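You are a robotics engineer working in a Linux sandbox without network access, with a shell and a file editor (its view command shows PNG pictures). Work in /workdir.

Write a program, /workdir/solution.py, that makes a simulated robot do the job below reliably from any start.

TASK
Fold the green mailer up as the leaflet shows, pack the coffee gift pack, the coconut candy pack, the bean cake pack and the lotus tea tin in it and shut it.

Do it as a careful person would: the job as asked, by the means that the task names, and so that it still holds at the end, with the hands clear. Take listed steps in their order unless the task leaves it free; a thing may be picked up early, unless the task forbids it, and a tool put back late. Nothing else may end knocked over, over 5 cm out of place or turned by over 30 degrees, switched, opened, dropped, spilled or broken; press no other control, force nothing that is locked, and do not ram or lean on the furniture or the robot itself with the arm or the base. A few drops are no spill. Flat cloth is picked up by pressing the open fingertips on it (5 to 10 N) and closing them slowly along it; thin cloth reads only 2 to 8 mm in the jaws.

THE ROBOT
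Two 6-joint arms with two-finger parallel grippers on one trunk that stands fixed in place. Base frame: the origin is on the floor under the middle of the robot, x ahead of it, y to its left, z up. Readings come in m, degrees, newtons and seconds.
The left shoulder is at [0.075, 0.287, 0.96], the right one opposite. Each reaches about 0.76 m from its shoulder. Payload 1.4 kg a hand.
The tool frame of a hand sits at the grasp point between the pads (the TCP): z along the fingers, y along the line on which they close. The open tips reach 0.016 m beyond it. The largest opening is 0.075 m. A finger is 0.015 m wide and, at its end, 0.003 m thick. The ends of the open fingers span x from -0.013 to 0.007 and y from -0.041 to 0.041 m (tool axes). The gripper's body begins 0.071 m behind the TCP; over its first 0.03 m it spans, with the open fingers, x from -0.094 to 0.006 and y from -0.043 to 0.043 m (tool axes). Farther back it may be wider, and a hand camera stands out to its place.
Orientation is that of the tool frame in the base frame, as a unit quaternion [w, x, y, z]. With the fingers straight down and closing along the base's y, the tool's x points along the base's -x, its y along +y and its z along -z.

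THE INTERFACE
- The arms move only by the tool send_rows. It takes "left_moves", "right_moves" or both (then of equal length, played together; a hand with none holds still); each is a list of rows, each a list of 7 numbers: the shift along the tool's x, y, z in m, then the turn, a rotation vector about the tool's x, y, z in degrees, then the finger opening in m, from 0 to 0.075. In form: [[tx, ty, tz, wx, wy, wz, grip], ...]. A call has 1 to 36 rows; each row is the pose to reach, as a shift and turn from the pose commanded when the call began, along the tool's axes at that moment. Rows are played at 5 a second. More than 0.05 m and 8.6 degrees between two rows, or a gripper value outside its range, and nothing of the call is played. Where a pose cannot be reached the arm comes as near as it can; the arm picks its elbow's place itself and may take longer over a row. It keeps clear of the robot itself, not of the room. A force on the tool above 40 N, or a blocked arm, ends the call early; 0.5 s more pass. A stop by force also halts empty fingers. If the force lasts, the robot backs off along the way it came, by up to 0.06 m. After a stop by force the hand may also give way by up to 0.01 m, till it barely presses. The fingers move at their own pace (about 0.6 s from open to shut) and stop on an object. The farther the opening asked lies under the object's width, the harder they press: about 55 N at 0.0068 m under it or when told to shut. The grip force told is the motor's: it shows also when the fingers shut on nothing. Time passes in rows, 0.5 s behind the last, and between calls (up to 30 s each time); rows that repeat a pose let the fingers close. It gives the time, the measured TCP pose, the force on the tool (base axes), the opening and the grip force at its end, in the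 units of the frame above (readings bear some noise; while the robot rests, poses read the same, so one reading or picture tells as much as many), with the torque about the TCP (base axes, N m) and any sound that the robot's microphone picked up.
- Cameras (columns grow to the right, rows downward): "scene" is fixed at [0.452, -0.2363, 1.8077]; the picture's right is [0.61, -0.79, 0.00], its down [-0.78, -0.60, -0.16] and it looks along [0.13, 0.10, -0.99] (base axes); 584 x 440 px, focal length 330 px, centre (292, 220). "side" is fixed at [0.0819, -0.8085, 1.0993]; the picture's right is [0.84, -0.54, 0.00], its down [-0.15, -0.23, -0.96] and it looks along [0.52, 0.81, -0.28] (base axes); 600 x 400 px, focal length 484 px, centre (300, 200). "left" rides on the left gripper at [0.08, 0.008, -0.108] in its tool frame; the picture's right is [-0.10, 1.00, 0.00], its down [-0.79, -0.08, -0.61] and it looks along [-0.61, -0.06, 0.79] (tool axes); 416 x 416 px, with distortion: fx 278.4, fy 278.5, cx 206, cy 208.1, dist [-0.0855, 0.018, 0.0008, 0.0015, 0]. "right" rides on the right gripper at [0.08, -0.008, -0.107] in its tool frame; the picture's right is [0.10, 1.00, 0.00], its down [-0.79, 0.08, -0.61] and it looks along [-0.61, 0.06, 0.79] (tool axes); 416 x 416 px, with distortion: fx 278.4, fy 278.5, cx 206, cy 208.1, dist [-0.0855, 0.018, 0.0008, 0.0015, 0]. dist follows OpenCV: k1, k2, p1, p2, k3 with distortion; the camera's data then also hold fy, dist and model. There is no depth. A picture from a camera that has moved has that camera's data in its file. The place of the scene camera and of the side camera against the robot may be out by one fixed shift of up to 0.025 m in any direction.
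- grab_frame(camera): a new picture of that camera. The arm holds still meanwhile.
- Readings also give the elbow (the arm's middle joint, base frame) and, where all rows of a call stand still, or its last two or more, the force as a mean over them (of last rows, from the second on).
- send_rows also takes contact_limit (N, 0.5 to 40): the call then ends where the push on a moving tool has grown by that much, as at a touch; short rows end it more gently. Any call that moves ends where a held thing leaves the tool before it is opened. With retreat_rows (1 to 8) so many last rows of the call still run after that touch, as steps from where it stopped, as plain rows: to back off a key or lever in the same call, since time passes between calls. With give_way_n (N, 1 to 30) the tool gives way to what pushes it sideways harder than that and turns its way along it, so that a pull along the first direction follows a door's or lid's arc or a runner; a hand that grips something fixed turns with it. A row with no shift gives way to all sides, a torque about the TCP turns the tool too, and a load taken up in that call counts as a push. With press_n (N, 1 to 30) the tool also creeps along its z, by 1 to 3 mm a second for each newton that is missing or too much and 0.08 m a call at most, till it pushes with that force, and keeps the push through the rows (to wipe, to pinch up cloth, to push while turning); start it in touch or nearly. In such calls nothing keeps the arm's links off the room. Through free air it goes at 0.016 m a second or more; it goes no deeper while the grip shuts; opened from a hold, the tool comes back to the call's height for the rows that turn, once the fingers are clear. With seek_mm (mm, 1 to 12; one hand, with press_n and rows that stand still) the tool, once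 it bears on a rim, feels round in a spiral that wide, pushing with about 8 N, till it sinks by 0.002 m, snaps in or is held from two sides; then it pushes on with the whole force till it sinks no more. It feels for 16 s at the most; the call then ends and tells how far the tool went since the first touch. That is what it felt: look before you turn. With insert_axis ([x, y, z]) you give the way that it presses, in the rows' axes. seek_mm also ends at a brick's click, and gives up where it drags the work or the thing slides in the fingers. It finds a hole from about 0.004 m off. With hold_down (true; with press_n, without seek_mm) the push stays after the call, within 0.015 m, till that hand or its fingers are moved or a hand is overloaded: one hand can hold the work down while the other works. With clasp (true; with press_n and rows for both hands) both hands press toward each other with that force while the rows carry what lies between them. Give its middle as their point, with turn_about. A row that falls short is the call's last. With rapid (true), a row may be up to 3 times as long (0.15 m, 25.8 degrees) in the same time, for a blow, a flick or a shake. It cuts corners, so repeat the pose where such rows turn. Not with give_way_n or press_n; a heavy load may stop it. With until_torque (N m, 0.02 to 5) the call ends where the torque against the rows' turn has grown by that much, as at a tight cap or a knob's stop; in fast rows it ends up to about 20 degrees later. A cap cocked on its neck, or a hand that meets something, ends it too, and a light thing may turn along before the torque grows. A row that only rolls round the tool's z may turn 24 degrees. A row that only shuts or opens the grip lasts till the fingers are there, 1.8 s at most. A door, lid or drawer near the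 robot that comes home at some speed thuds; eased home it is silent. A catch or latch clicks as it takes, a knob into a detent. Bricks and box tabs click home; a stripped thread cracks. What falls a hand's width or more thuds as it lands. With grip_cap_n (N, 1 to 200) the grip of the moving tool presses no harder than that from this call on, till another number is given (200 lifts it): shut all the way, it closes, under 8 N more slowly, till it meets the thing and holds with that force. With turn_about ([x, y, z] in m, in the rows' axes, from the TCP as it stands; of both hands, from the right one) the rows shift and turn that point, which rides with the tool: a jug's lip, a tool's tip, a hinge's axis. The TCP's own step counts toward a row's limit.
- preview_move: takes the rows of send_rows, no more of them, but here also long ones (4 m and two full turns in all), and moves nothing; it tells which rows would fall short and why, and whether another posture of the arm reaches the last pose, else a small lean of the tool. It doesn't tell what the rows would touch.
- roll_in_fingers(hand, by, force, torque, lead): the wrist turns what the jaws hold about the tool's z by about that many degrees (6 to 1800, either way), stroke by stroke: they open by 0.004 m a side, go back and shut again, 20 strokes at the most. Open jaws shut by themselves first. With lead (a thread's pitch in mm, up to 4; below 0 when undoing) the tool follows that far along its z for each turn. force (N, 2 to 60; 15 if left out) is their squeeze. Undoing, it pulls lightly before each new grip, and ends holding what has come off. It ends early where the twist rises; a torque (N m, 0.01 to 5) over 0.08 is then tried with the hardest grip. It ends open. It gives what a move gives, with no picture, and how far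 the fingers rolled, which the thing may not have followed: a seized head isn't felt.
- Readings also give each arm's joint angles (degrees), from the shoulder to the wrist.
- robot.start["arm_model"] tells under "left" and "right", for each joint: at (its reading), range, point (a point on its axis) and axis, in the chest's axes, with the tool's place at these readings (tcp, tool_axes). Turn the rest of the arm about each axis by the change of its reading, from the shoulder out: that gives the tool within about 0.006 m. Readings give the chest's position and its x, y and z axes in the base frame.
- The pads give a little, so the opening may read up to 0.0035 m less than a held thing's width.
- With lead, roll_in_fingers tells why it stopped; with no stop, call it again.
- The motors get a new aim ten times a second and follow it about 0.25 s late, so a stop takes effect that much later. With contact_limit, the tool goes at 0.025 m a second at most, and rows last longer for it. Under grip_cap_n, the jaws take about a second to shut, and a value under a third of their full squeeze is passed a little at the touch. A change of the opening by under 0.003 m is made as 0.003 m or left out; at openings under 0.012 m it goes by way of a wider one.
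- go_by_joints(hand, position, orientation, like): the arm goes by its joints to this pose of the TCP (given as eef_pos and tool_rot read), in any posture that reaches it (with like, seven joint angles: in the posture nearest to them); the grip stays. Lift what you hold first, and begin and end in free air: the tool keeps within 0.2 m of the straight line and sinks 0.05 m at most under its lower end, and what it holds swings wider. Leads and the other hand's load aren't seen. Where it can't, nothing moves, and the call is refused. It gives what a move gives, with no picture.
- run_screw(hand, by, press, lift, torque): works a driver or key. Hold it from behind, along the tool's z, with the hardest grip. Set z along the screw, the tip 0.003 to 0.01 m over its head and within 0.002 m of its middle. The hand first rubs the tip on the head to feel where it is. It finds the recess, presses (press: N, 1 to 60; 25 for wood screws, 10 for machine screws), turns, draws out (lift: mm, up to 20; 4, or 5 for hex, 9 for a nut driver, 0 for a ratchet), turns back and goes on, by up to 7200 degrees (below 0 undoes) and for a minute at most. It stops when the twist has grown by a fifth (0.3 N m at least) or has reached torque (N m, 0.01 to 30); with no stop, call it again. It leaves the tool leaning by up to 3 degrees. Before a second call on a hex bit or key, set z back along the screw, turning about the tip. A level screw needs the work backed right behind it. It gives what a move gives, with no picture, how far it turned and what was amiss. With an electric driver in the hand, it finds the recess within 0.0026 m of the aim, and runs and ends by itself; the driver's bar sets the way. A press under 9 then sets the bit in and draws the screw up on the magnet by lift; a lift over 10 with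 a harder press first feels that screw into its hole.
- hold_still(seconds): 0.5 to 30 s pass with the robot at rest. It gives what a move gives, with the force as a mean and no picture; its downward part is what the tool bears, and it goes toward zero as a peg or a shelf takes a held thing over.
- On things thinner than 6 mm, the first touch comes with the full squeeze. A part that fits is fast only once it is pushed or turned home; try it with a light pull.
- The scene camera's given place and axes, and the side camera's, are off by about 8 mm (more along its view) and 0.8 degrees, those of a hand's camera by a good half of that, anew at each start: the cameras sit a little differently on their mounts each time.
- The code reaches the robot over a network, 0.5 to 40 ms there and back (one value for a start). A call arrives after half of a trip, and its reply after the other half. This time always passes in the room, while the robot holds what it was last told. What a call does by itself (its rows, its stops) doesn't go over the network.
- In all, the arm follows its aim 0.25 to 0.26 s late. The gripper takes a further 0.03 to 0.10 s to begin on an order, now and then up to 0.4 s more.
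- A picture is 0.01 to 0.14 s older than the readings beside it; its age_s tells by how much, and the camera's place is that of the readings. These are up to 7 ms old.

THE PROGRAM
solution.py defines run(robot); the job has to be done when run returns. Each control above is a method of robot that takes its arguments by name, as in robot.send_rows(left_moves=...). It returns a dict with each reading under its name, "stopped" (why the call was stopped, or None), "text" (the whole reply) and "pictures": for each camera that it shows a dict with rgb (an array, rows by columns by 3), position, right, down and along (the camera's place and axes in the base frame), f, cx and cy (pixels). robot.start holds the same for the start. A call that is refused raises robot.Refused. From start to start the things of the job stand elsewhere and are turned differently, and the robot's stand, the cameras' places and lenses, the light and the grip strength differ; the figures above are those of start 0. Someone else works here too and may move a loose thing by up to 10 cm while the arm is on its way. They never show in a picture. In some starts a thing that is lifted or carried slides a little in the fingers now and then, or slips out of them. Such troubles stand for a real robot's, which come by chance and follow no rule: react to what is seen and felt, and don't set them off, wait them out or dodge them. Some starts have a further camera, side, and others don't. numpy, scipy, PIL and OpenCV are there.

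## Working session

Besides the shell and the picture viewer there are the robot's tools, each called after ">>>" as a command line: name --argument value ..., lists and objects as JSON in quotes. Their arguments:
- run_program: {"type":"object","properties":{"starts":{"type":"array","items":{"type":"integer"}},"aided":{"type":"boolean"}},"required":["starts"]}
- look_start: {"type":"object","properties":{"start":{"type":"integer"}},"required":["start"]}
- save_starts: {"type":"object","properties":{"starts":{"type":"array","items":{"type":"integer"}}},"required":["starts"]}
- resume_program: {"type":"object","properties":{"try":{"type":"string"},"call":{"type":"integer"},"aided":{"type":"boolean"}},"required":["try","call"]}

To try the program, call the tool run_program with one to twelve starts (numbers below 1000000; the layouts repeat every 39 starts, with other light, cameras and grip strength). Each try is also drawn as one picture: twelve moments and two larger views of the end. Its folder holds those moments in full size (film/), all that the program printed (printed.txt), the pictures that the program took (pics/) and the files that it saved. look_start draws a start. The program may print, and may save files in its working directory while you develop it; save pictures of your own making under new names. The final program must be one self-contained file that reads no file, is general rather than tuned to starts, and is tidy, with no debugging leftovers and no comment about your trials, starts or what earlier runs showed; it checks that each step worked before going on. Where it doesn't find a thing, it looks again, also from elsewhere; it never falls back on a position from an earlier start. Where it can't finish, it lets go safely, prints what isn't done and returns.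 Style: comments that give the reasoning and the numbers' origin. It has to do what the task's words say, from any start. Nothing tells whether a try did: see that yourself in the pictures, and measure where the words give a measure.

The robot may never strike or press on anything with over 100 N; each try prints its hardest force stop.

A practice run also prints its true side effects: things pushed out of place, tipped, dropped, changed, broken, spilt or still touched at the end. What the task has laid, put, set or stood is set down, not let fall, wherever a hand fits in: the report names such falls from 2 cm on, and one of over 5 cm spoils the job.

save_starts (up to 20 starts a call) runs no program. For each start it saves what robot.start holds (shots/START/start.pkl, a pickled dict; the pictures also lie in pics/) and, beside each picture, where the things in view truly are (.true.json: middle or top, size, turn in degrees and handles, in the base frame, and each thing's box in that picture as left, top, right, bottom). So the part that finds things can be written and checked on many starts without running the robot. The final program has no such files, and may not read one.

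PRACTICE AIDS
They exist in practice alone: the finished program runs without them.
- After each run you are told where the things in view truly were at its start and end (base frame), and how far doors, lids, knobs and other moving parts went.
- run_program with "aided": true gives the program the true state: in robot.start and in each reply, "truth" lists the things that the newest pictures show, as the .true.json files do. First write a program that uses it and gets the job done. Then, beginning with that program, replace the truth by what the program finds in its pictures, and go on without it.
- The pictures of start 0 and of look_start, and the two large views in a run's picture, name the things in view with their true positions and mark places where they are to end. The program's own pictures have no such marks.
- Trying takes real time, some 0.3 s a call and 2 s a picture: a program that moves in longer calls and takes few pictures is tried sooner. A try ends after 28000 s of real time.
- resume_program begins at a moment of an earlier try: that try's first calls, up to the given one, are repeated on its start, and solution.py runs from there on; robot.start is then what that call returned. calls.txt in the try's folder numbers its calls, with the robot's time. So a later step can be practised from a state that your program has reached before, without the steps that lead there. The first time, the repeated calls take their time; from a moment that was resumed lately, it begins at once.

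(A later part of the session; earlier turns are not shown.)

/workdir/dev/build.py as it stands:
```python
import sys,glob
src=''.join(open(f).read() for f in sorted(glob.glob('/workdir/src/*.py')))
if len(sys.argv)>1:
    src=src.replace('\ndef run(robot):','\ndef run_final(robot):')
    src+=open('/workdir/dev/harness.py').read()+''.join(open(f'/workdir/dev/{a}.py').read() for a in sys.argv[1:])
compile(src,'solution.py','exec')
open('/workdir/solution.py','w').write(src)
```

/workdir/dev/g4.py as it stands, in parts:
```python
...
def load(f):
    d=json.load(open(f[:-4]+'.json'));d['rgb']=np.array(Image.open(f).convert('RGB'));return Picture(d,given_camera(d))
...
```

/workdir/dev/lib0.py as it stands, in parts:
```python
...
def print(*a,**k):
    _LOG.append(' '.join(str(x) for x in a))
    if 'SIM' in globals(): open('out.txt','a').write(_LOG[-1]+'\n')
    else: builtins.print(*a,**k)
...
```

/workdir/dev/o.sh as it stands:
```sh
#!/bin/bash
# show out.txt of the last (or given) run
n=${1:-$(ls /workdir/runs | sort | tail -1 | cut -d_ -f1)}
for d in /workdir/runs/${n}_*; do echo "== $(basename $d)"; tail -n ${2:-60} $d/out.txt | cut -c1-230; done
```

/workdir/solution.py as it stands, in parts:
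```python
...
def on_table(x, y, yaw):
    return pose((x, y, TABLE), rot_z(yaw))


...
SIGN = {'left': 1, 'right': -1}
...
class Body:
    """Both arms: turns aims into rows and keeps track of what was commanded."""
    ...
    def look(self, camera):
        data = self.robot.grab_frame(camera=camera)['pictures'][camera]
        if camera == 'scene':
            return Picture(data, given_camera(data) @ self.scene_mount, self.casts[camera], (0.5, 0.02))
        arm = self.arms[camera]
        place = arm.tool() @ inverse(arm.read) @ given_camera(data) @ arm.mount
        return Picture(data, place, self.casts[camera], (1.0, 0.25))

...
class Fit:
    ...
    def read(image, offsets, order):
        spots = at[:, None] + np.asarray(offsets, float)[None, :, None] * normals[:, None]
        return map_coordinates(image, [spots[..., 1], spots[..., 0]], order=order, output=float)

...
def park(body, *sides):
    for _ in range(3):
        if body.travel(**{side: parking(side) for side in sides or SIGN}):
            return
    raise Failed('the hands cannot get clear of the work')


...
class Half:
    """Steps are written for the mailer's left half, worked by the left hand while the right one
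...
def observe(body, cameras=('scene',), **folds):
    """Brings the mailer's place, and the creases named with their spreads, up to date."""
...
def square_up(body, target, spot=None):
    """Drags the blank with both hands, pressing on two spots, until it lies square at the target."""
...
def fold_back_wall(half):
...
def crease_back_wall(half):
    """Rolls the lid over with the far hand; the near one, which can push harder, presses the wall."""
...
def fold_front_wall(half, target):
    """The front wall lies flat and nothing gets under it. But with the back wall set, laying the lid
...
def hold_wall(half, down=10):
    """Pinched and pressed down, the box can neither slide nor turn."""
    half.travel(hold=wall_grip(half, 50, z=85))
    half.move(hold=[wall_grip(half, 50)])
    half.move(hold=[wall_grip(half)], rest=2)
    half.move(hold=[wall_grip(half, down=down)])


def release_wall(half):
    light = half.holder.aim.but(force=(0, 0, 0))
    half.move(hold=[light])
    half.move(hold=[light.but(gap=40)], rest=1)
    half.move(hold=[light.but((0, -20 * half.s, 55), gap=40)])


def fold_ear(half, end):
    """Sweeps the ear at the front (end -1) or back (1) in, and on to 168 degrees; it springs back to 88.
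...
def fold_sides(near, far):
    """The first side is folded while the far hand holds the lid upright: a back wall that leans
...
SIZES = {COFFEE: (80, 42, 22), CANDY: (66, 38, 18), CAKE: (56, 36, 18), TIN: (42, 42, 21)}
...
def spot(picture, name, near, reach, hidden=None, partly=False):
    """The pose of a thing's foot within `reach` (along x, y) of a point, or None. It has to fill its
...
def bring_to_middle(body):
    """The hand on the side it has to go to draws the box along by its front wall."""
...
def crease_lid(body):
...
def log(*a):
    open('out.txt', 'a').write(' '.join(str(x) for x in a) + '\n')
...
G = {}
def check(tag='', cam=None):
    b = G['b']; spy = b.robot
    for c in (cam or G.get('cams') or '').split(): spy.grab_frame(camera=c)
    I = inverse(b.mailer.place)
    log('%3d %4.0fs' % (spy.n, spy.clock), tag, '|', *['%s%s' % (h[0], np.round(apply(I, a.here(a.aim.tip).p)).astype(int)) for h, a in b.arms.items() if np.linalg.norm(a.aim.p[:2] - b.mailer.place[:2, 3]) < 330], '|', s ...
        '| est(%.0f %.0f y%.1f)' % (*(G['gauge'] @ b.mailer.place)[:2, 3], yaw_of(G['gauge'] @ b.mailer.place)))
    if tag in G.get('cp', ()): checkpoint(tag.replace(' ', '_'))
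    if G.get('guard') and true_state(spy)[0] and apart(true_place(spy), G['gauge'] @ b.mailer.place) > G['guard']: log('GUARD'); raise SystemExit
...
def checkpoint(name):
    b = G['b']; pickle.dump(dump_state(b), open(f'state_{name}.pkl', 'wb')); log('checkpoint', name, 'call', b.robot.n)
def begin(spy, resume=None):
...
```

```bash
cd /workdir; ls runs/051_start17 | head -20 | tr '\n' ' '; for r in 039 047 048 049 050 051; do f=$(ls runs/${r}_*/solution.py 2>/dev/null); [ -n "$f" ] && (echo "# $r"; sed -n '/^def experiment/,$p' $f); done | cut -c1-200; ls dev
```

```text
calls.txt film film.png out.txt pics printed.txt solution.py state_ears.pkl # 039
def experiment(spy):
    b=begin(spy,'/workdir/runs/029_start17/state_square.pkl')
    H=half=Half(b,'left')
    square_up(b,on_table(385,-130,0));park(b);observe(b);checkpoint('slid')
    G['cams']='scene'
    fold_back_wall(H);checkpoint('over')
    press_back_wall(H);ease_back(H);checkpoint('eased');G['cams']='scene side'
    fold_front_wall(Half(b,'right'));checkpoint('front')
# 047
def experiment(spy):
    b=begin(spy,'/workdir/runs/046_start17/state_walls.pkl')
    G.update(cams='scene',cp=('ears',))
    b.mailer.folds.update(front=85,back=80,lid=8)
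    f=observe(b,front=10,back=10,lid=10);check('seen');log({k:round(v) for k,v in b.mailer.folds.items() if v},f.matched,f.denied,f.doubt)
    for side in ('right','left'):
        half=Half(b,side)
        hold_wall(half);check('held')
        fold_ear(half,-1);b.mailer.folds[side+' front ear']=90
        fold_ear(half,1);b.mailer.folds[side+' back ear']=90
        unhold(half)
    park(b);check('ears','scene side')
# 048
def experiment(spy):
    b=begin(spy,'/workdir/runs/040_start17/state_raised.pkl')
    half=Half(b,'left')
    G.update(cams='scene',cp=('back','landed','walls'))
    crease_back_wall(half);fold_front_wall(half,on_table(388,b.mailer.place[1,3],0))
    log({k:round(v) for k,v in b.mailer.folds.items() if v})
# 049
def experiment(spy):
    b=begin(spy,'/workdir/runs/048_start17/state_walls.pkl')
    G.update(cams='scene',cp=('ears',))


    for side in ('right','left'):
        half=Half(b,side)
        hold_wall(half);check('held')
        fold_ear(half,-1);b.mailer.folds[side+' front ear']=90
        fold_ear(half,1);b.mailer.folds[side+' back ear']=90
        unhold(half)
    park(b);check('ears','scene side')
# 050
def experiment(spy):
    b=begin(spy,'/workdir/runs/040_start17/state_raised.pkl')
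    half=Half(b,'left')
    G.update(cams='scene',cp=('back','landed','walls','ears'))
    crease_back_wall(half);fold_front_wall(half,on_table(385,b.mailer.place[1,3],0))
    for side in ('right','left'):
        half=Half(b,side);hold_wall(half);fold_ear(half,-1);fold_ear(half,1);release_wall(half)
    park(b);observe(b,front=5,back=5,lid=4);check('ears','scene side')
# 051
def experiment(spy):
    b=begin(spy,'/workdir/runs/050_start17/state_walls.pkl')
    G.update(cams='scene',cp=('ears',),guard=40)
    for side in ('right','left'):
        half=Half(b,side);hold_wall(half);fold_ear(half,1);fold_ear(half,-1);release_wall(half)
    park(b);observe(b,front=5,back=5,lid=4);check('ears','scene side')
avg.npy
build.py
c1.py
c2.py
c3.py
c4.py
c5.py
cal
cal8.pkl
colF.npz
colS.pkl
colfit.py
colfit2.py
d1.py
d2.py
d3.py
d4.py
d5.py
des.py
dry.py
e1.py
e10.py
e2.py
e3.py
e4.py
e5.py
e6.py
e7.py
e8.py
e9.py
fake.py
fits.pkl
flat.py
g1.py
g3.py
g4.py
harness.py
kcal.py
l.sh
layouts.pkl
ld.py
lib0.py
mk.py
mont.py
o.sh
rect.py
showavg.py
stiff.py
t1.py
tips.py
ws.py
x1.py
x10.py
x11.py
x12.py
x13.py
x14.py
x15.py
x16.py
x2.py
x3.py
x4.py
x5.py
x6.py
x7.py
x8.py
x9.py
```

```bash
cd /workdir
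cat > src/i_run.py <<'E'


# ---------------------------------------------------------------- the job

def halves(body):
    """The half of the hand that is farther from the mailer, and that of the nearer one."""
    return [Half(body, side) for side in sorted(SIGN, key=lambda side: SIGN[side] * body.mailer.place[1, 3])]


def work_place(y):
    """Nearer than this the hands meet the deck, and farther out the far one cannot reach."""
    return on_table(398 - abs(y) / 11, y, 0)


def lay_out(body):
    """Slides the blank square, midway between the goods on its left and on its right."""
    picture, y = body.look('scene'), body.mailer.place[1, 3]
    places = {name: spot(picture, name, (430, -30), (250, 560), body.mailer) for name in SIZES}
    ends = [place[1, 3] + s * SIZES[name][0] / 2 for name, place in places.items() if place is not None for s in (-1, 1)]
    left = min([end for end in ends if end > y], default=y + 290)
    right = max([end for end in ends if end < y], default=y - 290)
    log('goods', {k[:4]: None if v is None else v[:2, 3] for k, v in places.items()}, left, right)
    square_up(body, work_place(np.clip((left + right) / 2, -145, 145)))
    park(body)
    observe(body)


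def raise_walls(body):
    far, _ = halves(body)
    target = work_place(body.mailer.place[1, 3])
    fold_back_wall(far)
    crease_back_wall(far)
    fold_front_wall(far, target)


def fold_ears(body):
    for half in halves(body)[::-1]:
        hold_wall(half)
        fold_ear(half, 1)
        fold_ear(half, -1)
        release_wall(half)
    park(body)
    observe(body, front=5, back=5, lid=4)


def close_sides(body):
    fold_sides(*halves(body)[::-1])
    park(body)
    observe(body, front=5, back=5, lid=4)


def prepare_lid(body):
    bring_to_middle(body)
    crease_lid(body)


STEPS = [(calibrate, 'finding the mailer'), (lay_out, 'laying it square'), (raise_walls, 'front and back wall'),
         (fold_ears, 'ears'), (close_sides, 'side walls'), (pack, 'packing'), (prepare_lid, 'wings and tuck'),
         (shut_lid, 'shutting the lid')]


def run(robot):
    body = Body(robot)
    for step, _ in STEPS:
        step(body)
E
cat > dev/xr.py <<'E'
# staged run: RESUME={start-key: (state file, stage)} is patched in by dev/go.py
RESUME=None;LAST=99;CAMS='scene'
#PATCH
def experiment(spy):
    b=begin(spy,RESUME and RESUME[0])
    first=RESUME[1] if RESUME else 1
    G.update({'cams':CAMS,'guard':75})
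    for i,(step,_) in enumerate(STEPS):
        if i<first or i>LAST: continue
        G['show goods']=step is pack
        step(b);G['show goods']=i>=5
        check('== '+step.__name__,'scene left right');log('   est',{k:round(v) for k,v in b.mailer.folds.items() if v and abs(v-90)>2.5});checkpoint(str(i))
E
cat > dev/go.py <<'E'
# go.py [run stage] [LAST=n] : builds solution.py for a staged run; with run+stage resumes after that stage's checkpoint
import sys,glob,pickle,subprocess,re
a=[x for x in sys.argv[1:] if '=' not in x];patch=[x for x in sys.argv[1:] if '=' in x]
if a:
    d=glob.glob(f'/workdir/runs/{a[0]}_*')[0];f=f'{d}/state_{a[1]}.pkl'
    patch.append(f'RESUME={(f,int(a[1])+1)!r}');print('resume',d.split('/')[-1],'call',pickle.load(open(f,'rb'))['n'])
subprocess.run(['python3','/workdir/dev/build.py','xr'],check=True)
s=open('/workdir/solution.py').read().replace('#PATCH','\n'.join(patch));open('/workdir/solution.py','w').write(s)
E
cat dev/l.sh; python3 dev/go.py
```

```text
/workdir/dev/o.sh "$1" ${2:-60} | sed -E 's/ (rt|lt|ri|li|ro|lo|lw|rw|back|front)=(8[0-9]|9[0-9])//g' | cut -c1-${3:-230}
```

>>> run_program --starts '[2,12,0]' --aided true

```text
start 2: the program ran to its end; ended at 528 s after 344 calls; force stops 0; side effects: none; picture: runs/080_start2/film.png
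truly, at the start (base frame, m): green mailer middle [0.332, 0.023, 0.721], turned -111.0 degrees; coffee gift pack middle [0.334, 0.364, 0.731], turned -62.0 degrees; green mailer inside top [0.336, 0.022, 0.723], turned -111.0 degrees; coconut candy pack middle [0.34, -0.325, 0.729], turned -93.0 degrees; bean cake pack middle [0.458, 0.366, 0.729], turned -106.0 degrees; lotus tea tin middle [0.472, -0.328, 0.73], turned 32.0 degrees; green mailer right outer wall middle [0.285, -0.1, 0.721], turned to -0.0 degrees (shut 90.0, open 0.0); green mailer right back ear middle [0.366, -0.123, 0.721], turned to 0.0 degrees (shut 90.0, open 0.0); green mailer right wall top middle [0.273, -0.131, 0.721], turned to 0.0 degrees (shut 90.0, open 0.0); green mailer right inner wall middle [0.262, -0.16, 0.721], turned to 0.0 degrees (shut 90.0, open 0.0); green mailer right front ear middle [0.209, -0.063, 0.721], turned to -0.0 degrees (shut 90.0, open 0.0); green mailer back wall middle [0.412, -0.007, 0.721], turned to -0.0 degrees (shut 90.0, open 0.0); green mailer right lid wing middle [0.451, -0.143, 0.721], turned to 0.0 degrees (shut 90.0, open 0.0); green mailer front wall middle [0.252, 0.054, 0.721], turned to 0.0 degrees (shut 90.0, open 0.0); green mailer lid middle [0.49, -0.037, 0.721], turned to -0.0 degrees (shut 90.0, open 0.0); green mailer left front ear middle [0.298, 0.17, 0.721], turned to -0.0 degrees (shut 90.0, open 0.0)
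truly, at the end (base frame, m): green mailer middle [0.408, 0.005, 0.721], turned -91.0 degrees; coffee gift pack middle [0.333, 0.365, 0.731], turned -66.0 degrees; green mailer inside top [0.412, 0.005, 0.723], turned -91.0 degrees; coconut candy pack middle [0.34, -0.325, 0.729], turned -93.0 degrees; bean cake pack middle [0.458, 0.366, 0.729], turned -106.0 degrees; lotus tea tin middle [0.472, -0.328, 0.73], turned 32.0 degrees; table chilli sauce bottle flip cap middle [0.27, -0.7, 0.907], turned to -0.0 degrees (shut 0.0, open 150.0); table chilli sauce bottle middle [0.27, -0.7, 0.821], turned -160.0 degrees; green mailer left wall top middle [0.409, 0.105, 0.78], turned to 80.5 degrees (shut 90.0, open 0.0); green mailer left front ear middle [0.377, 0.105, 0.749], turned to 89.5 degrees (shut 90.0, open 0.0); green mailer left lid wing middle [0.467, 0.117, 0.835], turned to -1.3 degrees (shut 90.0, open 0.0); green mailer left outer wall middle [0.409, 0.108, 0.751], turned to 89.6 degrees (shut 90.0, open 0.0); green mailer left inner wall middle [0.409, 0.101, 0.752], turned to 98.6 degrees (shut 90.0, open 0.0); green mailer left back ear middle [0.441, 0.104, 0.75], turned to 89.5 degrees (shut 90.0, open 0.0); green mailer front wall middle [0.351, 0.006, 0.75], turned to 89.2 degrees (shut 90.0, open 0.0); green mailer lid middle [0.465, 0.004, 0.834], turned to 0.6 degrees (shut 90.0, open 0.0)
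truly, parts that move: green mailer right outer wall turns from 90 (shut) to 0 (open) degrees: -0 at the start, -0 to 90.5 on the way, 89.6 at the end; green mailer right back ear turns from 90 (shut) to 0 (open) degrees: 0 at the start, -20.4 to 171.7 on the way, 89.5 at the end; green mailer right wall top turns from 90 (shut) to 0 (open) degrees: 0 at the start, 0 to 98.7 on the way, 80.3 at the end; green mailer right inner wall turns from 90 (shut) to 0 (open) degrees: 0 at the start, 0 to 112.1 on the way, 98.9 at the end; green mailer right front ear turns from 90 (shut) to 0 (open) degrees: -0 at the start, -10.4 to 167.8 on the way, 89.5 at the end; green mailer back wall turns from 90 (shut) to 0 (open) degrees: -0 at the start, -0 to 145.4 on the way, 89.2 at the end; green mailer right lid wing turns from 90 (shut) to 0 (open) degrees: 0 at the start, 0 to 38.6 on the way, 11.9 at the end; green mailer front wall turns from 90 (shut) to 0 (open) degrees: 0 at the start, 0 to 149 on the way, 89.2 at the end

start 12: the program ran to its end; ended at 411 s after 277 calls; force stops 0; side effects: none; picture: runs/080_start12/film.png
truly, at the start (base frame, m): green mailer middle [0.43, 0.1, 0.721], turned -78.0 degrees; coffee gift pack middle [0.446, 0.392, 0.731], turned -90.0 degrees; green mailer inside top [0.433, 0.101, 0.723], turned -78.0 degrees; coconut candy pack middle [0.454, -0.227, 0.729], turned -120.0 degrees; bean cake pack middle [0.555, 0.367, 0.729], turned -82.0 degrees; lotus tea tin middle [0.534, -0.264, 0.73], turned -8.0 degrees; green mailer left front ear middle [0.321, 0.204, 0.721], turned to -0.0 degrees (shut 90.0, open 0.0); green mailer left outer wall middle [0.401, 0.229, 0.721], turned to -0.0 degrees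 (shut 90.0, open 0.0); green mailer right front ear middle [0.374, -0.04, 0.721], turned to -0.0 degrees (shut 90.0, open 0.0); green mailer left wall top middle [0.394, 0.261, 0.721], turned to 0.0 degrees (shut 90.0, open 0.0); green mailer left inner wall middle [0.387, 0.292, 0.721], turned to 0.0 degrees (shut 90.0, open 0.0); green mailer front wall middle [0.346, 0.082, 0.721], turned to 0.0 degrees (shut 90.0, open 0.0); green mailer right wall top middle [0.465, -0.061, 0.721], turned to 0.0 degrees (shut 90.0, open 0.0); green mailer right inner wall middle [0.472, -0.092, 0.721], turned to 0.0 degrees (shut 90.0, open 0.0); green mailer left back ear middle [0.485, 0.24, 0.721], turned to 0.0 degrees (shut 90.0, open 0.0); green mailer right outer wall middle [0.458, -0.029, 0.721], turned to -0.0 degrees (shut 90.0, open 0.0)
truly, at the end (base frame, m): green mailer middle [0.393, 0.063, 0.721], turned -89.0 degrees; coffee gift pack middle [0.446, 0.392, 0.731], turned -90.0 degrees; green mailer inside top [0.397, 0.063, 0.723], turned -89.0 degrees; coconut candy pack middle [0.454, -0.227, 0.729], turned -120.0 degrees; bean cake pack middle [0.555, 0.367, 0.729], turned -82.0 degrees; lotus tea tin middle [0.534, -0.264, 0.73], turned -8.0 degrees; table chilli sauce bottle flip cap middle [0.37, -0.65, 0.907], turned to -0.0 degrees (shut 0.0, open 150.0); table chilli sauce bottle middle [0.37, -0.65, 0.821], turned -160.0 degrees; green mailer left lid wing middle [0.45, 0.177, 0.835], turned to 0.1 degrees (shut 90.0, open 0.0); longan basket middle [0.11, -0.73, 0.771], turned 0.0 degrees; green mailer left back ear middle [0.424, 0.164, 0.75], turned to 89.5 degrees (shut 90.0, open 0.0); green mailer left wall top middle [0.392, 0.163, 0.78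], turned to 84.0 degrees (shut 90.0, open 0.0); green mailer left outer wall middle [0.392, 0.167, 0.751], turned to 89.5 degrees (shut 90.0, open 0.0); green mailer left inner wall middle [0.392, 0.16, 0.752], turned to 95.2 degrees (shut 90.0, open 0.0); green mailer left front ear middle [0.36, 0.163, 0.75], turned to 89.5 degrees (shut 90.0, open 0.0)
truly, parts that move: green mailer left front ear turns from 90 (shut) to 0 (open) degrees: -0 at the start, -29 to 167.9 on the way, 89.5 at the end; green mailer left outer wall turns from 90 (shut) to 0 (open) degrees: -0 at the start, -0 to 90.6 on the way, 89.5 at the end; green mailer right front ear turns from 90 (shut) to 0 (open) degrees: -0 at the start, -12.3 to 169.2 on the way, 89.5 at the end; green mailer left wall top turns from 90 (shut) to 0 (open) degrees: 0 at the start, 0 to 98.2 on the way, 84 at the end; green mailer left inner wall turns from 90 (shut) to 0 (open) degrees: 0 at the start, 0 to 108.9 on the way, 95.2 at the end; green mailer front wall turns from 90 (shut) to 0 (open) degrees: 0 at the start, 0 to 150 on the way, 89 at the end; green mailer right wall top turns from 90 (shut) to 0 (open) degrees: 0 at the start, 0 to 98.2 on the way, 81.3 at the end; green mailer right inner wall turns from 90 (shut) to 0 (open) degrees: 0 at the start, 0 to 119.4 on the way, 97.9 at the end

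start 0: the program ran to its end; ended at 823 s after 555 calls; force stops 0; side effects: none; picture: runs/080_start0/film.png
truly, at the start (base frame, m): green mailer middle [0.452, -0.025, 0.721], turned -86.0 degrees; coffee gift pack middle [0.447, 0.26, 0.731], turned -84.0 degrees; green mailer inside top [0.456, -0.025, 0.723], turned -86.0 degrees; coconut candy pack middle [0.455, -0.394, 0.729], turned -84.0 degrees; bean cake pack middle [0.568, 0.255, 0.729], turned -110.0 degrees; lotus tea tin middle [0.533, -0.375, 0.73], turned 12.0 degrees; green mailer right front ear middle [0.377, -0.156, 0.721], turned to -0.0 degrees (shut 90.0, open 0.0); green mailer left front ear middle [0.358, 0.093, 0.721], turned to -0.0 degrees (shut 90.0, open 0.0); green mailer front wall middle [0.367, -0.032, 0.721], turned to 0.0 degrees (shut 90.0, open 0.0); green mailer right outer wall middle [0.462, -0.158, 0.721], turned to -0.0 degrees (shut 90.0, open 0.0); green mailer right wall top middle [0.464, -0.19, 0.721], turned to 0.0 degrees (shut 90.0, open 0.0); green mailer right inner wall middle [0.467, -0.221, 0.721], turned to 0.0 degrees (shut 90.0, open 0.0); green mailer left outer wall middle [0.441, 0.107, 0.721], turned to -0.0 degrees (shut 90.0, open 0.0); green mailer left wall top middle [0.439, 0.139, 0.721], turned to 0.0 degrees (shut 90.0, open 0.0); green mailer left inner wall middle [0.437, 0.171, 0.721], turned to 0.0 degrees (shut 90.0, open 0.0); green mailer right back ear middle [0.545, -0.143, 0.721], turned to 0.0 degrees (shut 90.0, open 0.0)
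truly, at the end (base frame, m): green mailer middle [0.421, -0.021, 0.721], turned -96.0 degrees; coffee gift pack middle [0.426, 0.036, 0.734], turned -10.0 degrees; green mailer inside top [0.425, -0.022, 0.723], turned -96.0 degrees; coconut candy pack middle [0.418, -0.085, 0.732], turned 1.0 degrees; bean cake pack middle [0.394, -0.022, 0.732], turned -93.0 degrees; lotus tea tin middle [0.438, -0.025, 0.733], turned 7.0 degrees; table chilli sauce bottle middle [0.37, -0.8, 0.821], turned -160.0 degrees; green mailer right wall top middle [0.411, -0.121, 0.78], turned to 80.6 degrees (shut 90.0, open 0.0); green mailer right front ear middle [0.38, -0.118, 0.749], turned to 89.5 degrees (shut 90.0, open 0.0); green mailer right outer wall middle [0.411, -0.124, 0.751], turned to 89.6 degrees (shut 90.0, open 0.0); green mailer right inner wall middle [0.412, -0.117, 0.752], turned to 98.6 degrees (shut 90.0, open 0.0); green mailer right lid wing middle [0.412, -0.113, 0.758], turned to 90.9 degrees (shut 90.0, open 0.0)
truly, parts that move: green mailer right front ear turns from 90 (shut) to 0 (open) degrees: -0 at the start, -28.1 to 167.5 on the way, 89.5 at the end; green mailer left front ear turns from 90 (shut) to 0 (open) degrees: -0 at the start, -11.7 to 167.8 on the way, 89.5 at the end; green mailer front wall turns from 90 (shut) to 0 (open) degrees: 0 at the start, 0 to 149.8 on the way, 89.9 at the end; green mailer right outer wall turns from 90 (shut) to 0 (open) degrees: -0 at the start, -0 to 90.6 on the way, 89.6 at the end; green mailer right wall top turns from 90 (shut) to 0 (open) degrees: 0 at the start, 0 to 97.9 on the way, 80.6 at the end; green mailer right inner wall turns from 90 (shut) to 0 (open) degrees: 0 at the start, 0 to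 113.5 on the way, 98.6 at the end; green mailer left outer wall turns from 90 (shut) to 0 (open) degrees: -0 at the start, -0 to 90.5 on the way, 89.5 at the end; green mailer left wall top turns from 90 (shut) to 0 (open) degrees: 0 at the start, 0 to 98.2 on the way, 93.2 at the end
```

```bash
cd /workdir; cat dev/o.sh; f(){ sed -E 's/ (rt|lt|ri|li|ro|lo|lw|rw|back|front|[lr][fb]e)=(8[0-9]|9[0-9])//g; s/\| est\(.*//' runs/$1/out.txt | cut -c1-170; }; f 080_start0
```

```text
#!/bin/bash
# show out.txt of the last (or given) run
n=${1:-$(ls /workdir/runs | sort | tail -1 | cut -d_ -f1)}
for d in /workdir/runs/${n}_*; do echo "== $(basename $d)"; tail -n ${2:-60} $d/out.txt | cut -c1-230; done
calibrated {'left': 9, 'right': 9} 4.0
gauge [-1.5 -0.8] -0.1
goods {'coff': array([446., 258.]), 'coco': array([ 454., -394.]), 'bean': array([570., 256.]), 'lotu': array([ 532., -376.])} 218.0 -355.0
 51   90s slid | l[-7 61 30] r[-11 -87  30] |  box(384 -69 0 y2 t0) 
 56   94s == lay_out | |  box(384 -69 0 y2 t0) 
   est {}
checkpoint 1 call 56
 64  112s edge y 139.9 z 4.9 | l[177 138   6] r[181 -39   9] | lw=2 box(385 -69 1 y2 t0) 
 68  117s wing | l[179 155  43] r[180 -38  35] | lw=10 box(385 -70 1 y2 t0) 
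 74  129s under | l[176  83   3] r[ -9 -28   8] | lw=22 lid=1 back=4 box(387 -69 0 y1 t0) 
 76  134s raised | l[ 68  80 109] r[ -9 -28   8] | lw=12 lid=6 box(387 -68 0 y2 t0) 
 84  147s over | l[-19  74  81] | lw=3 lbe=-1 back=135 box(386 -69 0 y2 t0) 
 88  155s press 138 | l[-22  74  78] r[ 23 -18  38] | lw=3 back=140 lid=-5 lbe=-7 rbe=-7 box(386 -69 0 y2 t0) 
 90  157s press 143 | l[-24  74  75] r[ 19 -18  35] | lw=2 back=143 lid=-8 lbe=-12 rbe=-12 box(385 -69 0 y2 t0) 
 92  158s press 147 | l[-25  74  74] r[ 18 -18  34] | lw=2 back=144 lid=-10 lbe=-17 rbe=-17 box(385 -69 0 y2 t0) 
 94  160s press 151 | l[-26  74  73] r[ 17 -17  34] | lw=2 back=146 lid=-12 lbe=-21 rbe=-21 box(385 -69 0 y2 t0) 
101  173s back | l[ 58  75 115] | lw=8 lbe=-8 box(385 -72 0 y2 t0) 
104  178s tipped 55 | l[152  74  49] | lw=10 lbe=-4 back=71 box(413 -71 49 y2 t56) 
108  186s gripped | l[153  74  49] r[-30 -20 131] | lw=10 front=7 lbe=-2 back=71 box(411 -71 47 y2 t55) 
111  192s landed | l[ 79  73 108] r[-56 -16  44] | lw=11 lbe=-4 box(398 -66 1 y1 t0) 
115  195s rolled | l[ 84  71 107] r[-45 -17  42] | lw=4 front=106 lid=-1 lbe=-4 back=76 rbe=-4 box(397 -66 0 y1 t0) 
117  200s opened | l[ 85  71 107] r[-29 -20  32] | lw=3 front=134 back=76 lid=-1 lbe=-4 rbe=-4 box(398 -67 0 y1 t0) 
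119  201s press 138 | l[ 85  71 107] r[-28 -19  31] | lw=3 front=137 back=76 lid=-1 lbe=-4 rfe=-3 rbe=-4 box(398 -67 0 y1 t0) 
121  202s press 143 | l[ 85  72 107] r[-27 -19  29] | lw=3 front=141 back=76 lid=-1 lbe=-4 rfe=-9 rbe=-4 box(398 -67 0 y1 t0) 
123  204s press 147 | l[ 85  71 107] r[-25 -18  27] | lw=3 front=146 back=76 lid=-1 lbe=-4 rfe=-18 rbe=-4 box(398 -67 0 y1 t0) 
125  205s press 151 | l[ 85  71 107] r[-25 -17  25] | lw=3 front=150 back=76 lid=-1 lbe=-4 rfe=-28 rbe=-4 box(398 -67 0 y1 t0) 
132  218s walls | | rfe=-12 rbe=-4 box(395 -66 0 y1 t0) 
135  218s == raise_walls | | rfe=-12 rbe=-4 box(395 -66 0 y1 t0) 
   est {'front': 87, 'back': 84, 'lid': -1}
checkpoint 2 call 135
143  235s stroke | l[-57  54  39] r[ 20 -97  17] | lfe=-12 rfe=-12 box(393 -66 1 y1 t0) 
148  246s ear | l[-57  54  39] r[ 49 -66  18] | rbe=167 lfe=-12 back=75 rfe=-12 box(394 -66 0 y1 t0) 
153  256s ear | l[-57  54  39] r[-46 -67  14] | rfe=168 lfe=-12 back=75 box(394 -66 1 y1 t0) 
165  278s stroke | l[21 98 18] r[-59 -54  38] | lfe=-12 lw=8 box(393 -67 0 y1 t0) 
170  289s ear | l[49 65 19] r[-59 -54  38] | lbe=166 back=76 lw=8 lfe=-12 box(394 -67 0 y0 t0) 
175  299s ear | l[-46  68  14] r[-59 -54  38] | lfe=168 box(393 -67 1 y0 t0) 
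184  310s == fold_ears | | box(394 -66 0 y0 t0) 
   est {'back': 78, 'lid': -2}
checkpoint 3 call 184
191  324s tipped | l[112  72  98] r[ -19 -238    7] | lw=4 back=74 box(395 -67 15 y0 t14) 
193  327s under | l[113  76  98] r[ -15 -214   22] | lw=4 ri=4 rt=4 ro=6 back=71 box(396 -61 12 y1 t12) 
197  334s right up | l[ 59  75 115] r[ -21 -108  106] | lw=4 ri=6 rt=7 box(396 -63 1 y0 t0) 
199  339s right over | l[ 59  74 115] r[-16 -77  30] | lw=4 ri=55 lid=1 box(396 -63 0 y0 t0) 
203  344s rolled gap 9.1 | l[ 58  74 115] r[-21 -97  38] | lw=4 rt=66 ri=114 lid=1 box(396 -63 0 y0 t0) 
   !! 206 heard click, click
207  350s down gap 18.2 | l[ 58  74 115] r[ -22 -100   34] | lw=5 ri=100 lid=1 box(395 -62 0 y0 t0) 
210  353s side | l[ 58  74 115] r[-19 -80  85] | lw=4 lid=1 box(395 -63 1 y0 t0) 
213  357s first side | l[ 64 165 113] r[-20 -80  85] | lw=8 box(394 -67 0 y0 t0) 
221  371s tipped | l[-20 238   8] r[-44 -55  66] | box(396 -67 16 y0 t15) 
223  374s under | l[-16 211  22] r[-45 -58  65] | li=3 lt=3 lo=6 box(396 -72 15 y0 t14) 
227  380s left up | l[-21 135  95] r[-57 -56  38] | li=5 lt=6 lw=9 lo=65 box(395 -71 1 y-1 t1) 
229  385s left over | l[-16  70  35] r[-56 -58  38] | li=52 box(396 -74 1 y-1 t0) 
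233  391s rolled gap 9.5 | l[-19  90  40] r[-56 -58  38] | lt=67 li=112 box(396 -74 1 y-1 t0) 
   !! 236 heard click, click
237  396s down gap 17.5 | l[-19  94  37] r[-56 -58  38] | li=100 box(396 -73 0 y-1 t0) 
240  398s side | l[-22  80  86] r[-56 -58  38] | lw=10 box(396 -73 1 y-1 t0) 
248  407s == close_sides | | box(393 -66 0 y0 t0) 
   est {'front': 95, 'lid': 0}
checkpoint 4 call 248
found coffee gift pack (array([446., 258.]), -83.0)
seen coffee gift pack [450. 264.] -84.0 [-5.5  4.7]
257  418s grip 41.4 | | lw=10 box(393 -66 0 y0 t0) 
263  433s set down | l[ 3 43  2] | lw=10 coff(2 42 14 y1 t1) box(393 -66 0 y0 t0) 
268  439s pushed | l[ 5 33 13] | coff(5 56 14 y-6 t0) box(393 -66 0 y0 t0) 
274  446s packed | | coff(5 57 14 y-6 t0) box(393 -66 0 y0 t0) 
found coconut candy pack (array([ 454., -394.]), -84.0)
seen coconut candy pack [ 456. -394.] -84.0 [0.2 2. ]
283  456s grip 37.6 | | coff(5 57 14 y-6 t0) box(393 -66 0 y0 t0) 
289  470s set down | r[  3 -46   0] | coff(5 57 14 y-6 t0) coco(-3 -46 12 y0 t1) box(393 -66 0 y0 t0) 
294  476s pushed | r[  7 -38  12] | coff(5 56 14 y-6 t0) coco(2 -61 12 y6 t0) box(393 -66 0 y0 t0) 
300  483s packed | | coff(5 56 14 y-6 t0) coco(2 -61 12 y6 t0) box(393 -66 0 y0 t0) 
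found bean cake pack (array([570., 256.]), 73.0)
seen bean cake pack [572. 254.] -19.000000000000004 [ 2.5 -1.3]
309  493s grip 55.9 | | lw=10 coff(5 56 14 y-6 t0) coco(2 -61 12 y6 t0) box(393 -66 0 y0 t0) 
314  504s set down | l[-20  -1   2] | coff(5 56 14 y-6 t0) coco(2 -61 12 y6 t0) bean(-26 -1 12 y-90 t1) box(393 -66 0 y0 t0) 
321  513s packed | | coff(5 56 14 y-6 t0) coco(2 -61 12 y6 t0) bean(-26 -1 12 y-90 t0) box(393 -66 0 y0 t0) 
found lotus tea tin (array([ 532., -376.]), 0.0)
seen lotus tea tin [ 538. -372.] 0.0 [6. 4.]
330  523s grip 40.7 | | coff(5 56 14 y-6 t0) coco(2 -61 12 y6 t0) bean(-26 -1 12 y-90 t0) box(393 -66 0 y0 t0) 
335  533s set down | r[28 -2  2] | coff(5 56 14 y-6 t0) coco(2 -61 12 y6 t0) bean(-26 -1 12 y-90 t0) lotu(18 -3 14 y11 t0) box(393 -66 0 y0 t0) 
342  541s packed | | coff(5 56 14 y-6 t0) coco(2 -61 12 y6 t0) bean(-26 -1 12 y-90 t0) lotu(18 -3 13 y11 t0) box(393 -66 0 y0 t0) 
345  541s == pack | | coff(5 56 14 y-6 t0) coco(2 -61 12 y6 t0) bean(-26 -1 12 y-90 t0) lotu(18 -3 13 y11 t0) box(393 -66 0 y0 t0) 
   est {'front': 95, 'lid': 0}
checkpoint 5 call 345
356  561s middle | | lw=10 box(380 -3 0 y0 t0) 
364  579s tuck 20 | l[ 59  71 118] r[ 47 -48 208] | lw=5 tf=12 lid=3 box(374 -1 0 y-1 t0) 
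366  581s tuck 60 | l[ 59  72 117] r[ 27 -47 202] | lw=5 tf=41 lid=4 box(374 -1 0 y-1 t0) 
368  584s tuck 100 | l[ 59  71 117] r[ 23 -45 181] | lw=5 tf=79 lid=3 box(374 -1 0 y-1 t0) 
371  588s tuck | l[ 60  70 118] r[  46 -117  208] | lw=4 lid=2 tf=39 box(375 -2 0 y-1 t0) 
374  590s at wing | l[ 60  71 117] r[  83 -118  115] | lw=4 lid=2 tf=39 box(375 -2 0 y-1 t0) 
376  593s wing 40 gap 0.0 | l[ 60  70 117] r[  36 -122  115] | lw=5 rw=38 lid=2 box(375 -2 0 y-1 t0) 
378  594s wing 90 gap 44.1 | l[ 60  70 117] r[ 17 -91 117] | lw=5 lid=2 box(375 -2 0 y0 t0) 
380  596s wing 130 gap 35.3 | l[ 60  70 116] r[ 31 -69 118] | rw=136 lw=4 lid=1 box(376 -2 0 y0 t0) 
382  598s wing 170 gap 9.1 | l[ 60  71 117] r[ 52 -60 115] | rw=169 lw=4 tf=32 box(376 -3 1 y0 t0) 
384  600s wing | l[ 61  71 117] r[  19 -143  116] | lw=4 box(377 -3 1 y1 t0) 
390  610s tuck held | l[ 56 167 113] r[ 39 -67 183] | lw=8 tf=46 lid=4 box(379 -3 0 y1 t0) 
393  612s at wing | l[ 82 118 117] r[ 39 -67 183] | lw=8 tf=46 lid=4 box(379 -3 0 y1 t0) 
395  614s wing 40 gap 0.0 | l[ 33 122 117] r[ 39 -67 183] | lw=46 tf=46 lid=3 box(378 -3 0 y1 t0) 
397  616s wing 90 gap 44.1 | l[ 16  88 122] r[ 38 -66 183] | lw=28 tf=46 lid=4 box(378 -3 0 y1 t0) 
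399  617s wing 130 gap 35.3 | l[ 37  66 124] r[ 37 -66 183] | lw=23 lid=5 tf=45 box(378 -3 0 y1 t0) 
401  619s wing 170 gap 9.1 | l[ 55  61 124] r[ 43 -69 183] | lw=15 lid=1 tf=49 box(378 -5 0 y0 t0) 
403  621s wing | l[ 18 144 116] r[ 42 -68 183] | lw=21 tf=48 lid=1 box(378 -5 0 y0 t0) 
407  624s == prepare_lid | l[ 18 144 116] r[  39 -127  184] | lw=21 tf=39 lid=2 coff(5 57 14 y-5 t0) coco(3 -62 12 y7 t0) bean(-26 -2 12 y-89 t0) lotu(19 -2 13 y11 t0) bo
   est {'front': 95, 'lid': 0, 'tuck': 50}
checkpoint 6 call 407
lid fits [(1, 49, 645, 11), (1, 51, 648, 12), (25, 56, 467, 67), (58, 55, 435, 33), (63, 60, 437, 30), (95, 80, 544, 49)]
410  630s lid seen | | lw=21 box(378 -5 0 y0 t0) 
418  650s landed | l[-26   6 182] r[ -7 -69 168] | tf=39 lid=24 lw=18 box(378 -8 0 y0 t0) 
421  655s handed | l[-56   8 136] r[ -12 -127  166] | tf=66 lid=40 lw=11 box(378 -8 0 y0 t0) 
424  662s stop | l[-57   8 135] r[69 30  7] | tf=64 lid=41 lw=10 box(377 -8 0 y0 t0) 
426  663s bend 50 65 e[-4.7 -3.2] f[ 1.6 -2.4] gap 52 | l[-60   9 117] r[69 30  7] | tf=72 lid=47 lw=4 box(377 -8 0 y0 t0) 
428  664s bend 50 65 e[0.1 0.1] f[ 1.  -2.8] gap 52 | l[-65   9 114] r[69 30  7] | tf=67 lid=50 lw=2 box(377 -8 0 y0 t0) 
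430  666s bend 53 78 e[-1.1 -1. ] f[ 3.1 -3.4] gap 52 | l[-61  10 101] r[69 30  7] | tf=78 lid=53 lw=-1 box(380 -7 0 y-1 t0) 
432  667s bend 54 90 e[2.3 0.5] f[ 3.2 -3.5] gap 52 | l[-59  10  91] r[69 31  7] | tf=85 lid=56 lw=-3 box(380 -7 0 y-1 t0) 
434  669s bend 55 100 e[1.7 1.1] f[ 3.7 -3.4] gap 52 | l[-53  10  85] r[69 31  7] | tf=96 lid=57 lw=-4 box(380 -7 0 y-1 t0) 
436  670s bend 57 108 e[-2.1 -1.2] f[ 4.2 -3.2] gap 52 | l[-45   9  82] r[69 31  7] | tf=108 lid=57 lw=-4 box(380 -7 0 y-1 t0) 
438  672s bend 60 111 e[-0.9 -0.8] f[ 4.1 -3.2] gap 52 | l[-45   9  75] r[69 30  7] | tf=110 lid=60 lw=-7 box(380 -7 0 y-1 t0) 
440  673s bend 63 112 e[-2.5 -1.4] f[ 4.3 -3.1] gap 52 | l[-44  10  71] r[69 30  7] | tf=113 lid=61 lw=-8 box(380 -7 0 y-1 t0) 
442  674s bend 66 110 e[-5.9 -2.9] f[ 4.3 -3.2] gap 52 | l[-42  11  70] r[69 30  7] | tf=114 lid=61 lw=-8 box(380 -7 0 y-1 t0) 
444  675s bend 66 110 e[-6.  -2.5] f[ 3.5 -3.6] gap 52 | l[-42  11  70] r[69 30  7] | tf=114 lid=61 lw=-8 box(380 -7 0 y-1 t0) 
446  676s bend 66 110 e[-6.1 -2.4] f[ 2.6 -3.9] gap 52 | l[-42  11  69] r[69 30  7] | tf=113 lid=61 lw=-8 box(380 -7 0 y-1 t0) 
448  680s pressed | l[-8 13 65] r[69 30  7] | tf=91 lid=89 lw=-28 box(374 -4 0 y0 t0) 
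452  685s off | l[-30  11 146] r[76 26 39] | lid=89 tf=91 lw=-28 box(374 -4 0 y0 t0) 
lid fits [(-1, 52, 534, 89), (12, 54, 427, 35), (12, 54, 417, 33), (13, 54, 409, 36), (57, 60, 382, 58), (86, 86, 400, 59)]
455  690s lid seen | | lw=-28 box(372 -6 0 y-1 t0) 
463  710s landed | l[-42  17 157] r[-23 -75 133] | lid=89 tf=91 lw=-28 box(372 -6 0 y-1 t0) 
466  714s handed | l[-70  18 121] r[ -12 -127  167] | lid=89 tf=91 lw=-28 box(372 -6 0 y-1 t0) 
469  721s stop | l[-71  18 121] r[66 26  7] | lid=89 tf=91 lw=-28 box(371 -6 0 y-1 t0) 
471  723s bend 50 65 e[-1.4  7. ] f[ 1.6 -2.4] gap 52 | l[-63  20 107] r[66 27  7] | lid=89 tf=91 lw=-28 box(371 -6 0 y-1 t0) 
473  724s bend 50 65 e[-4.8  1.4] f[ 1.4 -1.4] gap 52 | l[-60  15 112] r[66 27  7] | lid=89 tf=91 lw=-28 box(371 -6 0 y-1 t0) 
475  725s bend 50 65 e[-0.6  2.5] f[ 0.8 -1.2] gap 52 | l[-64  15 111] r[66 27  7] | lid=89 tf=91 lw=-28 box(371 -6 0 y-1 t0) 
477  727s bend 53 78 e[-13.1  -2.6] f[ 2.8 -1.4] gap 52 | l[-49  14 102] r[66 27  7] | lid=89 tf=91 lw=-28 box(371 -6 0 y-1 t0) 
479  728s bend 53 78 e[1.6 6.7] f[ 1.  -1.8] gap 52 | l[-64  17  93] r[66 27  7] | lid=89 tf=91 lw=-28 box(371 -6 0 y-1 t0) 
481  729s bend 53 78 e[-5.1 -1.4] f[ 1.2 -0.9] gap 52 | l[-57  10 101] r[66 27  7] | lid=89 tf=91 lw=-28 box(371 -6 0 y-1 t0) 
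483  730s bend 54 90 e[-3.   1.5] f[ 1. -1.] gap 52 | l[-54  13  90] r[66 27  7] | lid=89 tf=91 lw=-28 box(371 -6 0 y-1 t0) 
485  732s bend 55 100 e[-4.9 -0.6] f[ 1.2 -0.8] gap 52 | l[-47  11  87] r[66 27  7] | lid=89 tf=91 lw=-28 box(371 -6 0 y-1 t0) 
487  733s bend 55 100 e[-4.8 -0.6] f[ 1.2 -0.9] gap 52 | l[-47  11  87] r[66 27  7] | lid=89 tf=91 lw=-28 box(371 -6 0 y-1 t0) 
489  734s bend 55 100 e[-3.8  0.5] f[ 1.2 -1. ] gap 52 | l[-48  12  86] r[66 27  7] | lid=89 tf=91 lw=-28 box(371 -6 0 y-1 t0) 
491  735s bend 57 108 e[-7.3 -2.6] f[ 1.4 -0.8] gap 52 | l[-40  10  83] r[66 27  7] | lid=89 tf=91 lw=-28 box(371 -6 0 y-1 t0) 
493  737s bend 57 108 e[-5.  -0.5] f[ 1.4 -1.2] gap 52 | l[-42  13  81] r[66 27  7] | lid=89 tf=91 lw=-28 box(371 -6 0 y-1 t0) 
495  738s bend 57 108 e[-4.9 -0.1] f[ 1.4 -1.3] gap 52 | l[-42  13  81] r[66 27  7] | lid=89 tf=91 lw=-28 box(371 -6 0 y-1 t0) 
497  739s bend 60 111 e[-7.6 -1.5] f[ 1.6 -1.1] gap 52 | l[-39  12  76] r[66 27  7] | lid=89 tf=91 lw=-28 box(371 -6 0 y-1 t0) 
499  740s bend 60 111 e[-6.6  0.3] f[ 1.6 -1.3] gap 52 | l[-40  13  74] r[66 27  7] | lid=89 tf=91 lw=-28 box(371 -6 0 y-1 t0) 
501  742s bend 60 111 e[-6.9  0.4] f[ 1.6 -1.3] gap 52 | l[-39  13  74] r[66 27  7] | lid=89 tf=91 lw=-28 box(371 -6 0 y-1 t0) 
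503  743s bend 63 112 e[-9.6 -1.9] f[ 1.9 -1.1] gap 52 | l[-37  13  72] r[66 27  7] | lid=89 tf=91 lw=-28 box(371 -6 0 y-1 t0) 
505  744s bend 63 112 e[-8.   0.2] f[ 1.9 -1.3] gap 52 | l[-38  15  70] r[66 27  7] | lid=89 tf=91 lw=-28 box(371 -6 0 y-1 t0) 
507  745s bend 63 112 e[-7.8  0.3] f[ 1.9 -1.3] gap 52 | l[-38  15  70] r[66 27  7] | lid=89 tf=91 lw=-28 box(371 -6 0 y-1 t0) 
509  746s bend 66 110 e[-11.8  -2.9] f[ 2.3 -1.1] gap 52 | l[-36  14  70] r[66 27  7] | lid=89 tf=91 lw=-28 box(371 -6 0 y-1 t0) 
511  747s bend 66 110 e[-10.7  -0.5] f[ 2.3 -1.5] gap 52 | l[-37  17  68] r[66 27  7] | lid=89 tf=91 lw=-28 box(371 -6 0 y-1 t0) 
513  748s bend 66 110 e[-9.8  0.1] f[ 2.3 -1.6] gap 52 | l[-38  16  67] r[66 27  7] | lid=89 tf=91 lw=-28 box(371 -6 0 y-1 t0) 
515  752s pressed | l[-18  20  65] r[66 27  7] | tf=90 lid=90 lw=-34 box(370 -7 0 y0 t0) 
519  757s off | l[-30  10 147] r[76 25 40] | lid=89 tf=90 lw=-28 box(370 -7 0 y0 t0) 
lid fits [(-2, 51, 542, 86), (10, 54, 423, 37), (11, 54, 419, 41), (11, 54, 420, 42), (59, 60, 391, 80), (85, 85, 402, 63)]
522  763s lid seen | | lw=-28 box(365 -11 0 y-2 t0) 
533  783s middle | | lw=-28 box(398 -16 0 y-6 t0) 
544  802s middle | | lw=-28 box(409 -18 0 y-5 t0) 
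555  822s middle | | box(421 -21 0 y-6 t0) 
Traceback (most recent call last):
  File "solution.py", line 1787, in run
    try: experiment(spy)
         ~~~~~~~~~~^^^^^
  File "solution.py", line 1842, in experiment
    step(b);G['show goods']=i>=5
    ~~~~^^^
  File "solution.py", line 1657, in shut_lid
    bring_to_middle(body)
    ~~~~~~~~~~~~~~~^^^^^^
  File "solution.py", line 1492, in bring_to_middle
    raise Failed('the box does not slide to where it can be shut')
<run_path>.Failed: the box does not slide to where it can be shut

end: calls 555 pics 201 clock 822.5 real 1019
```

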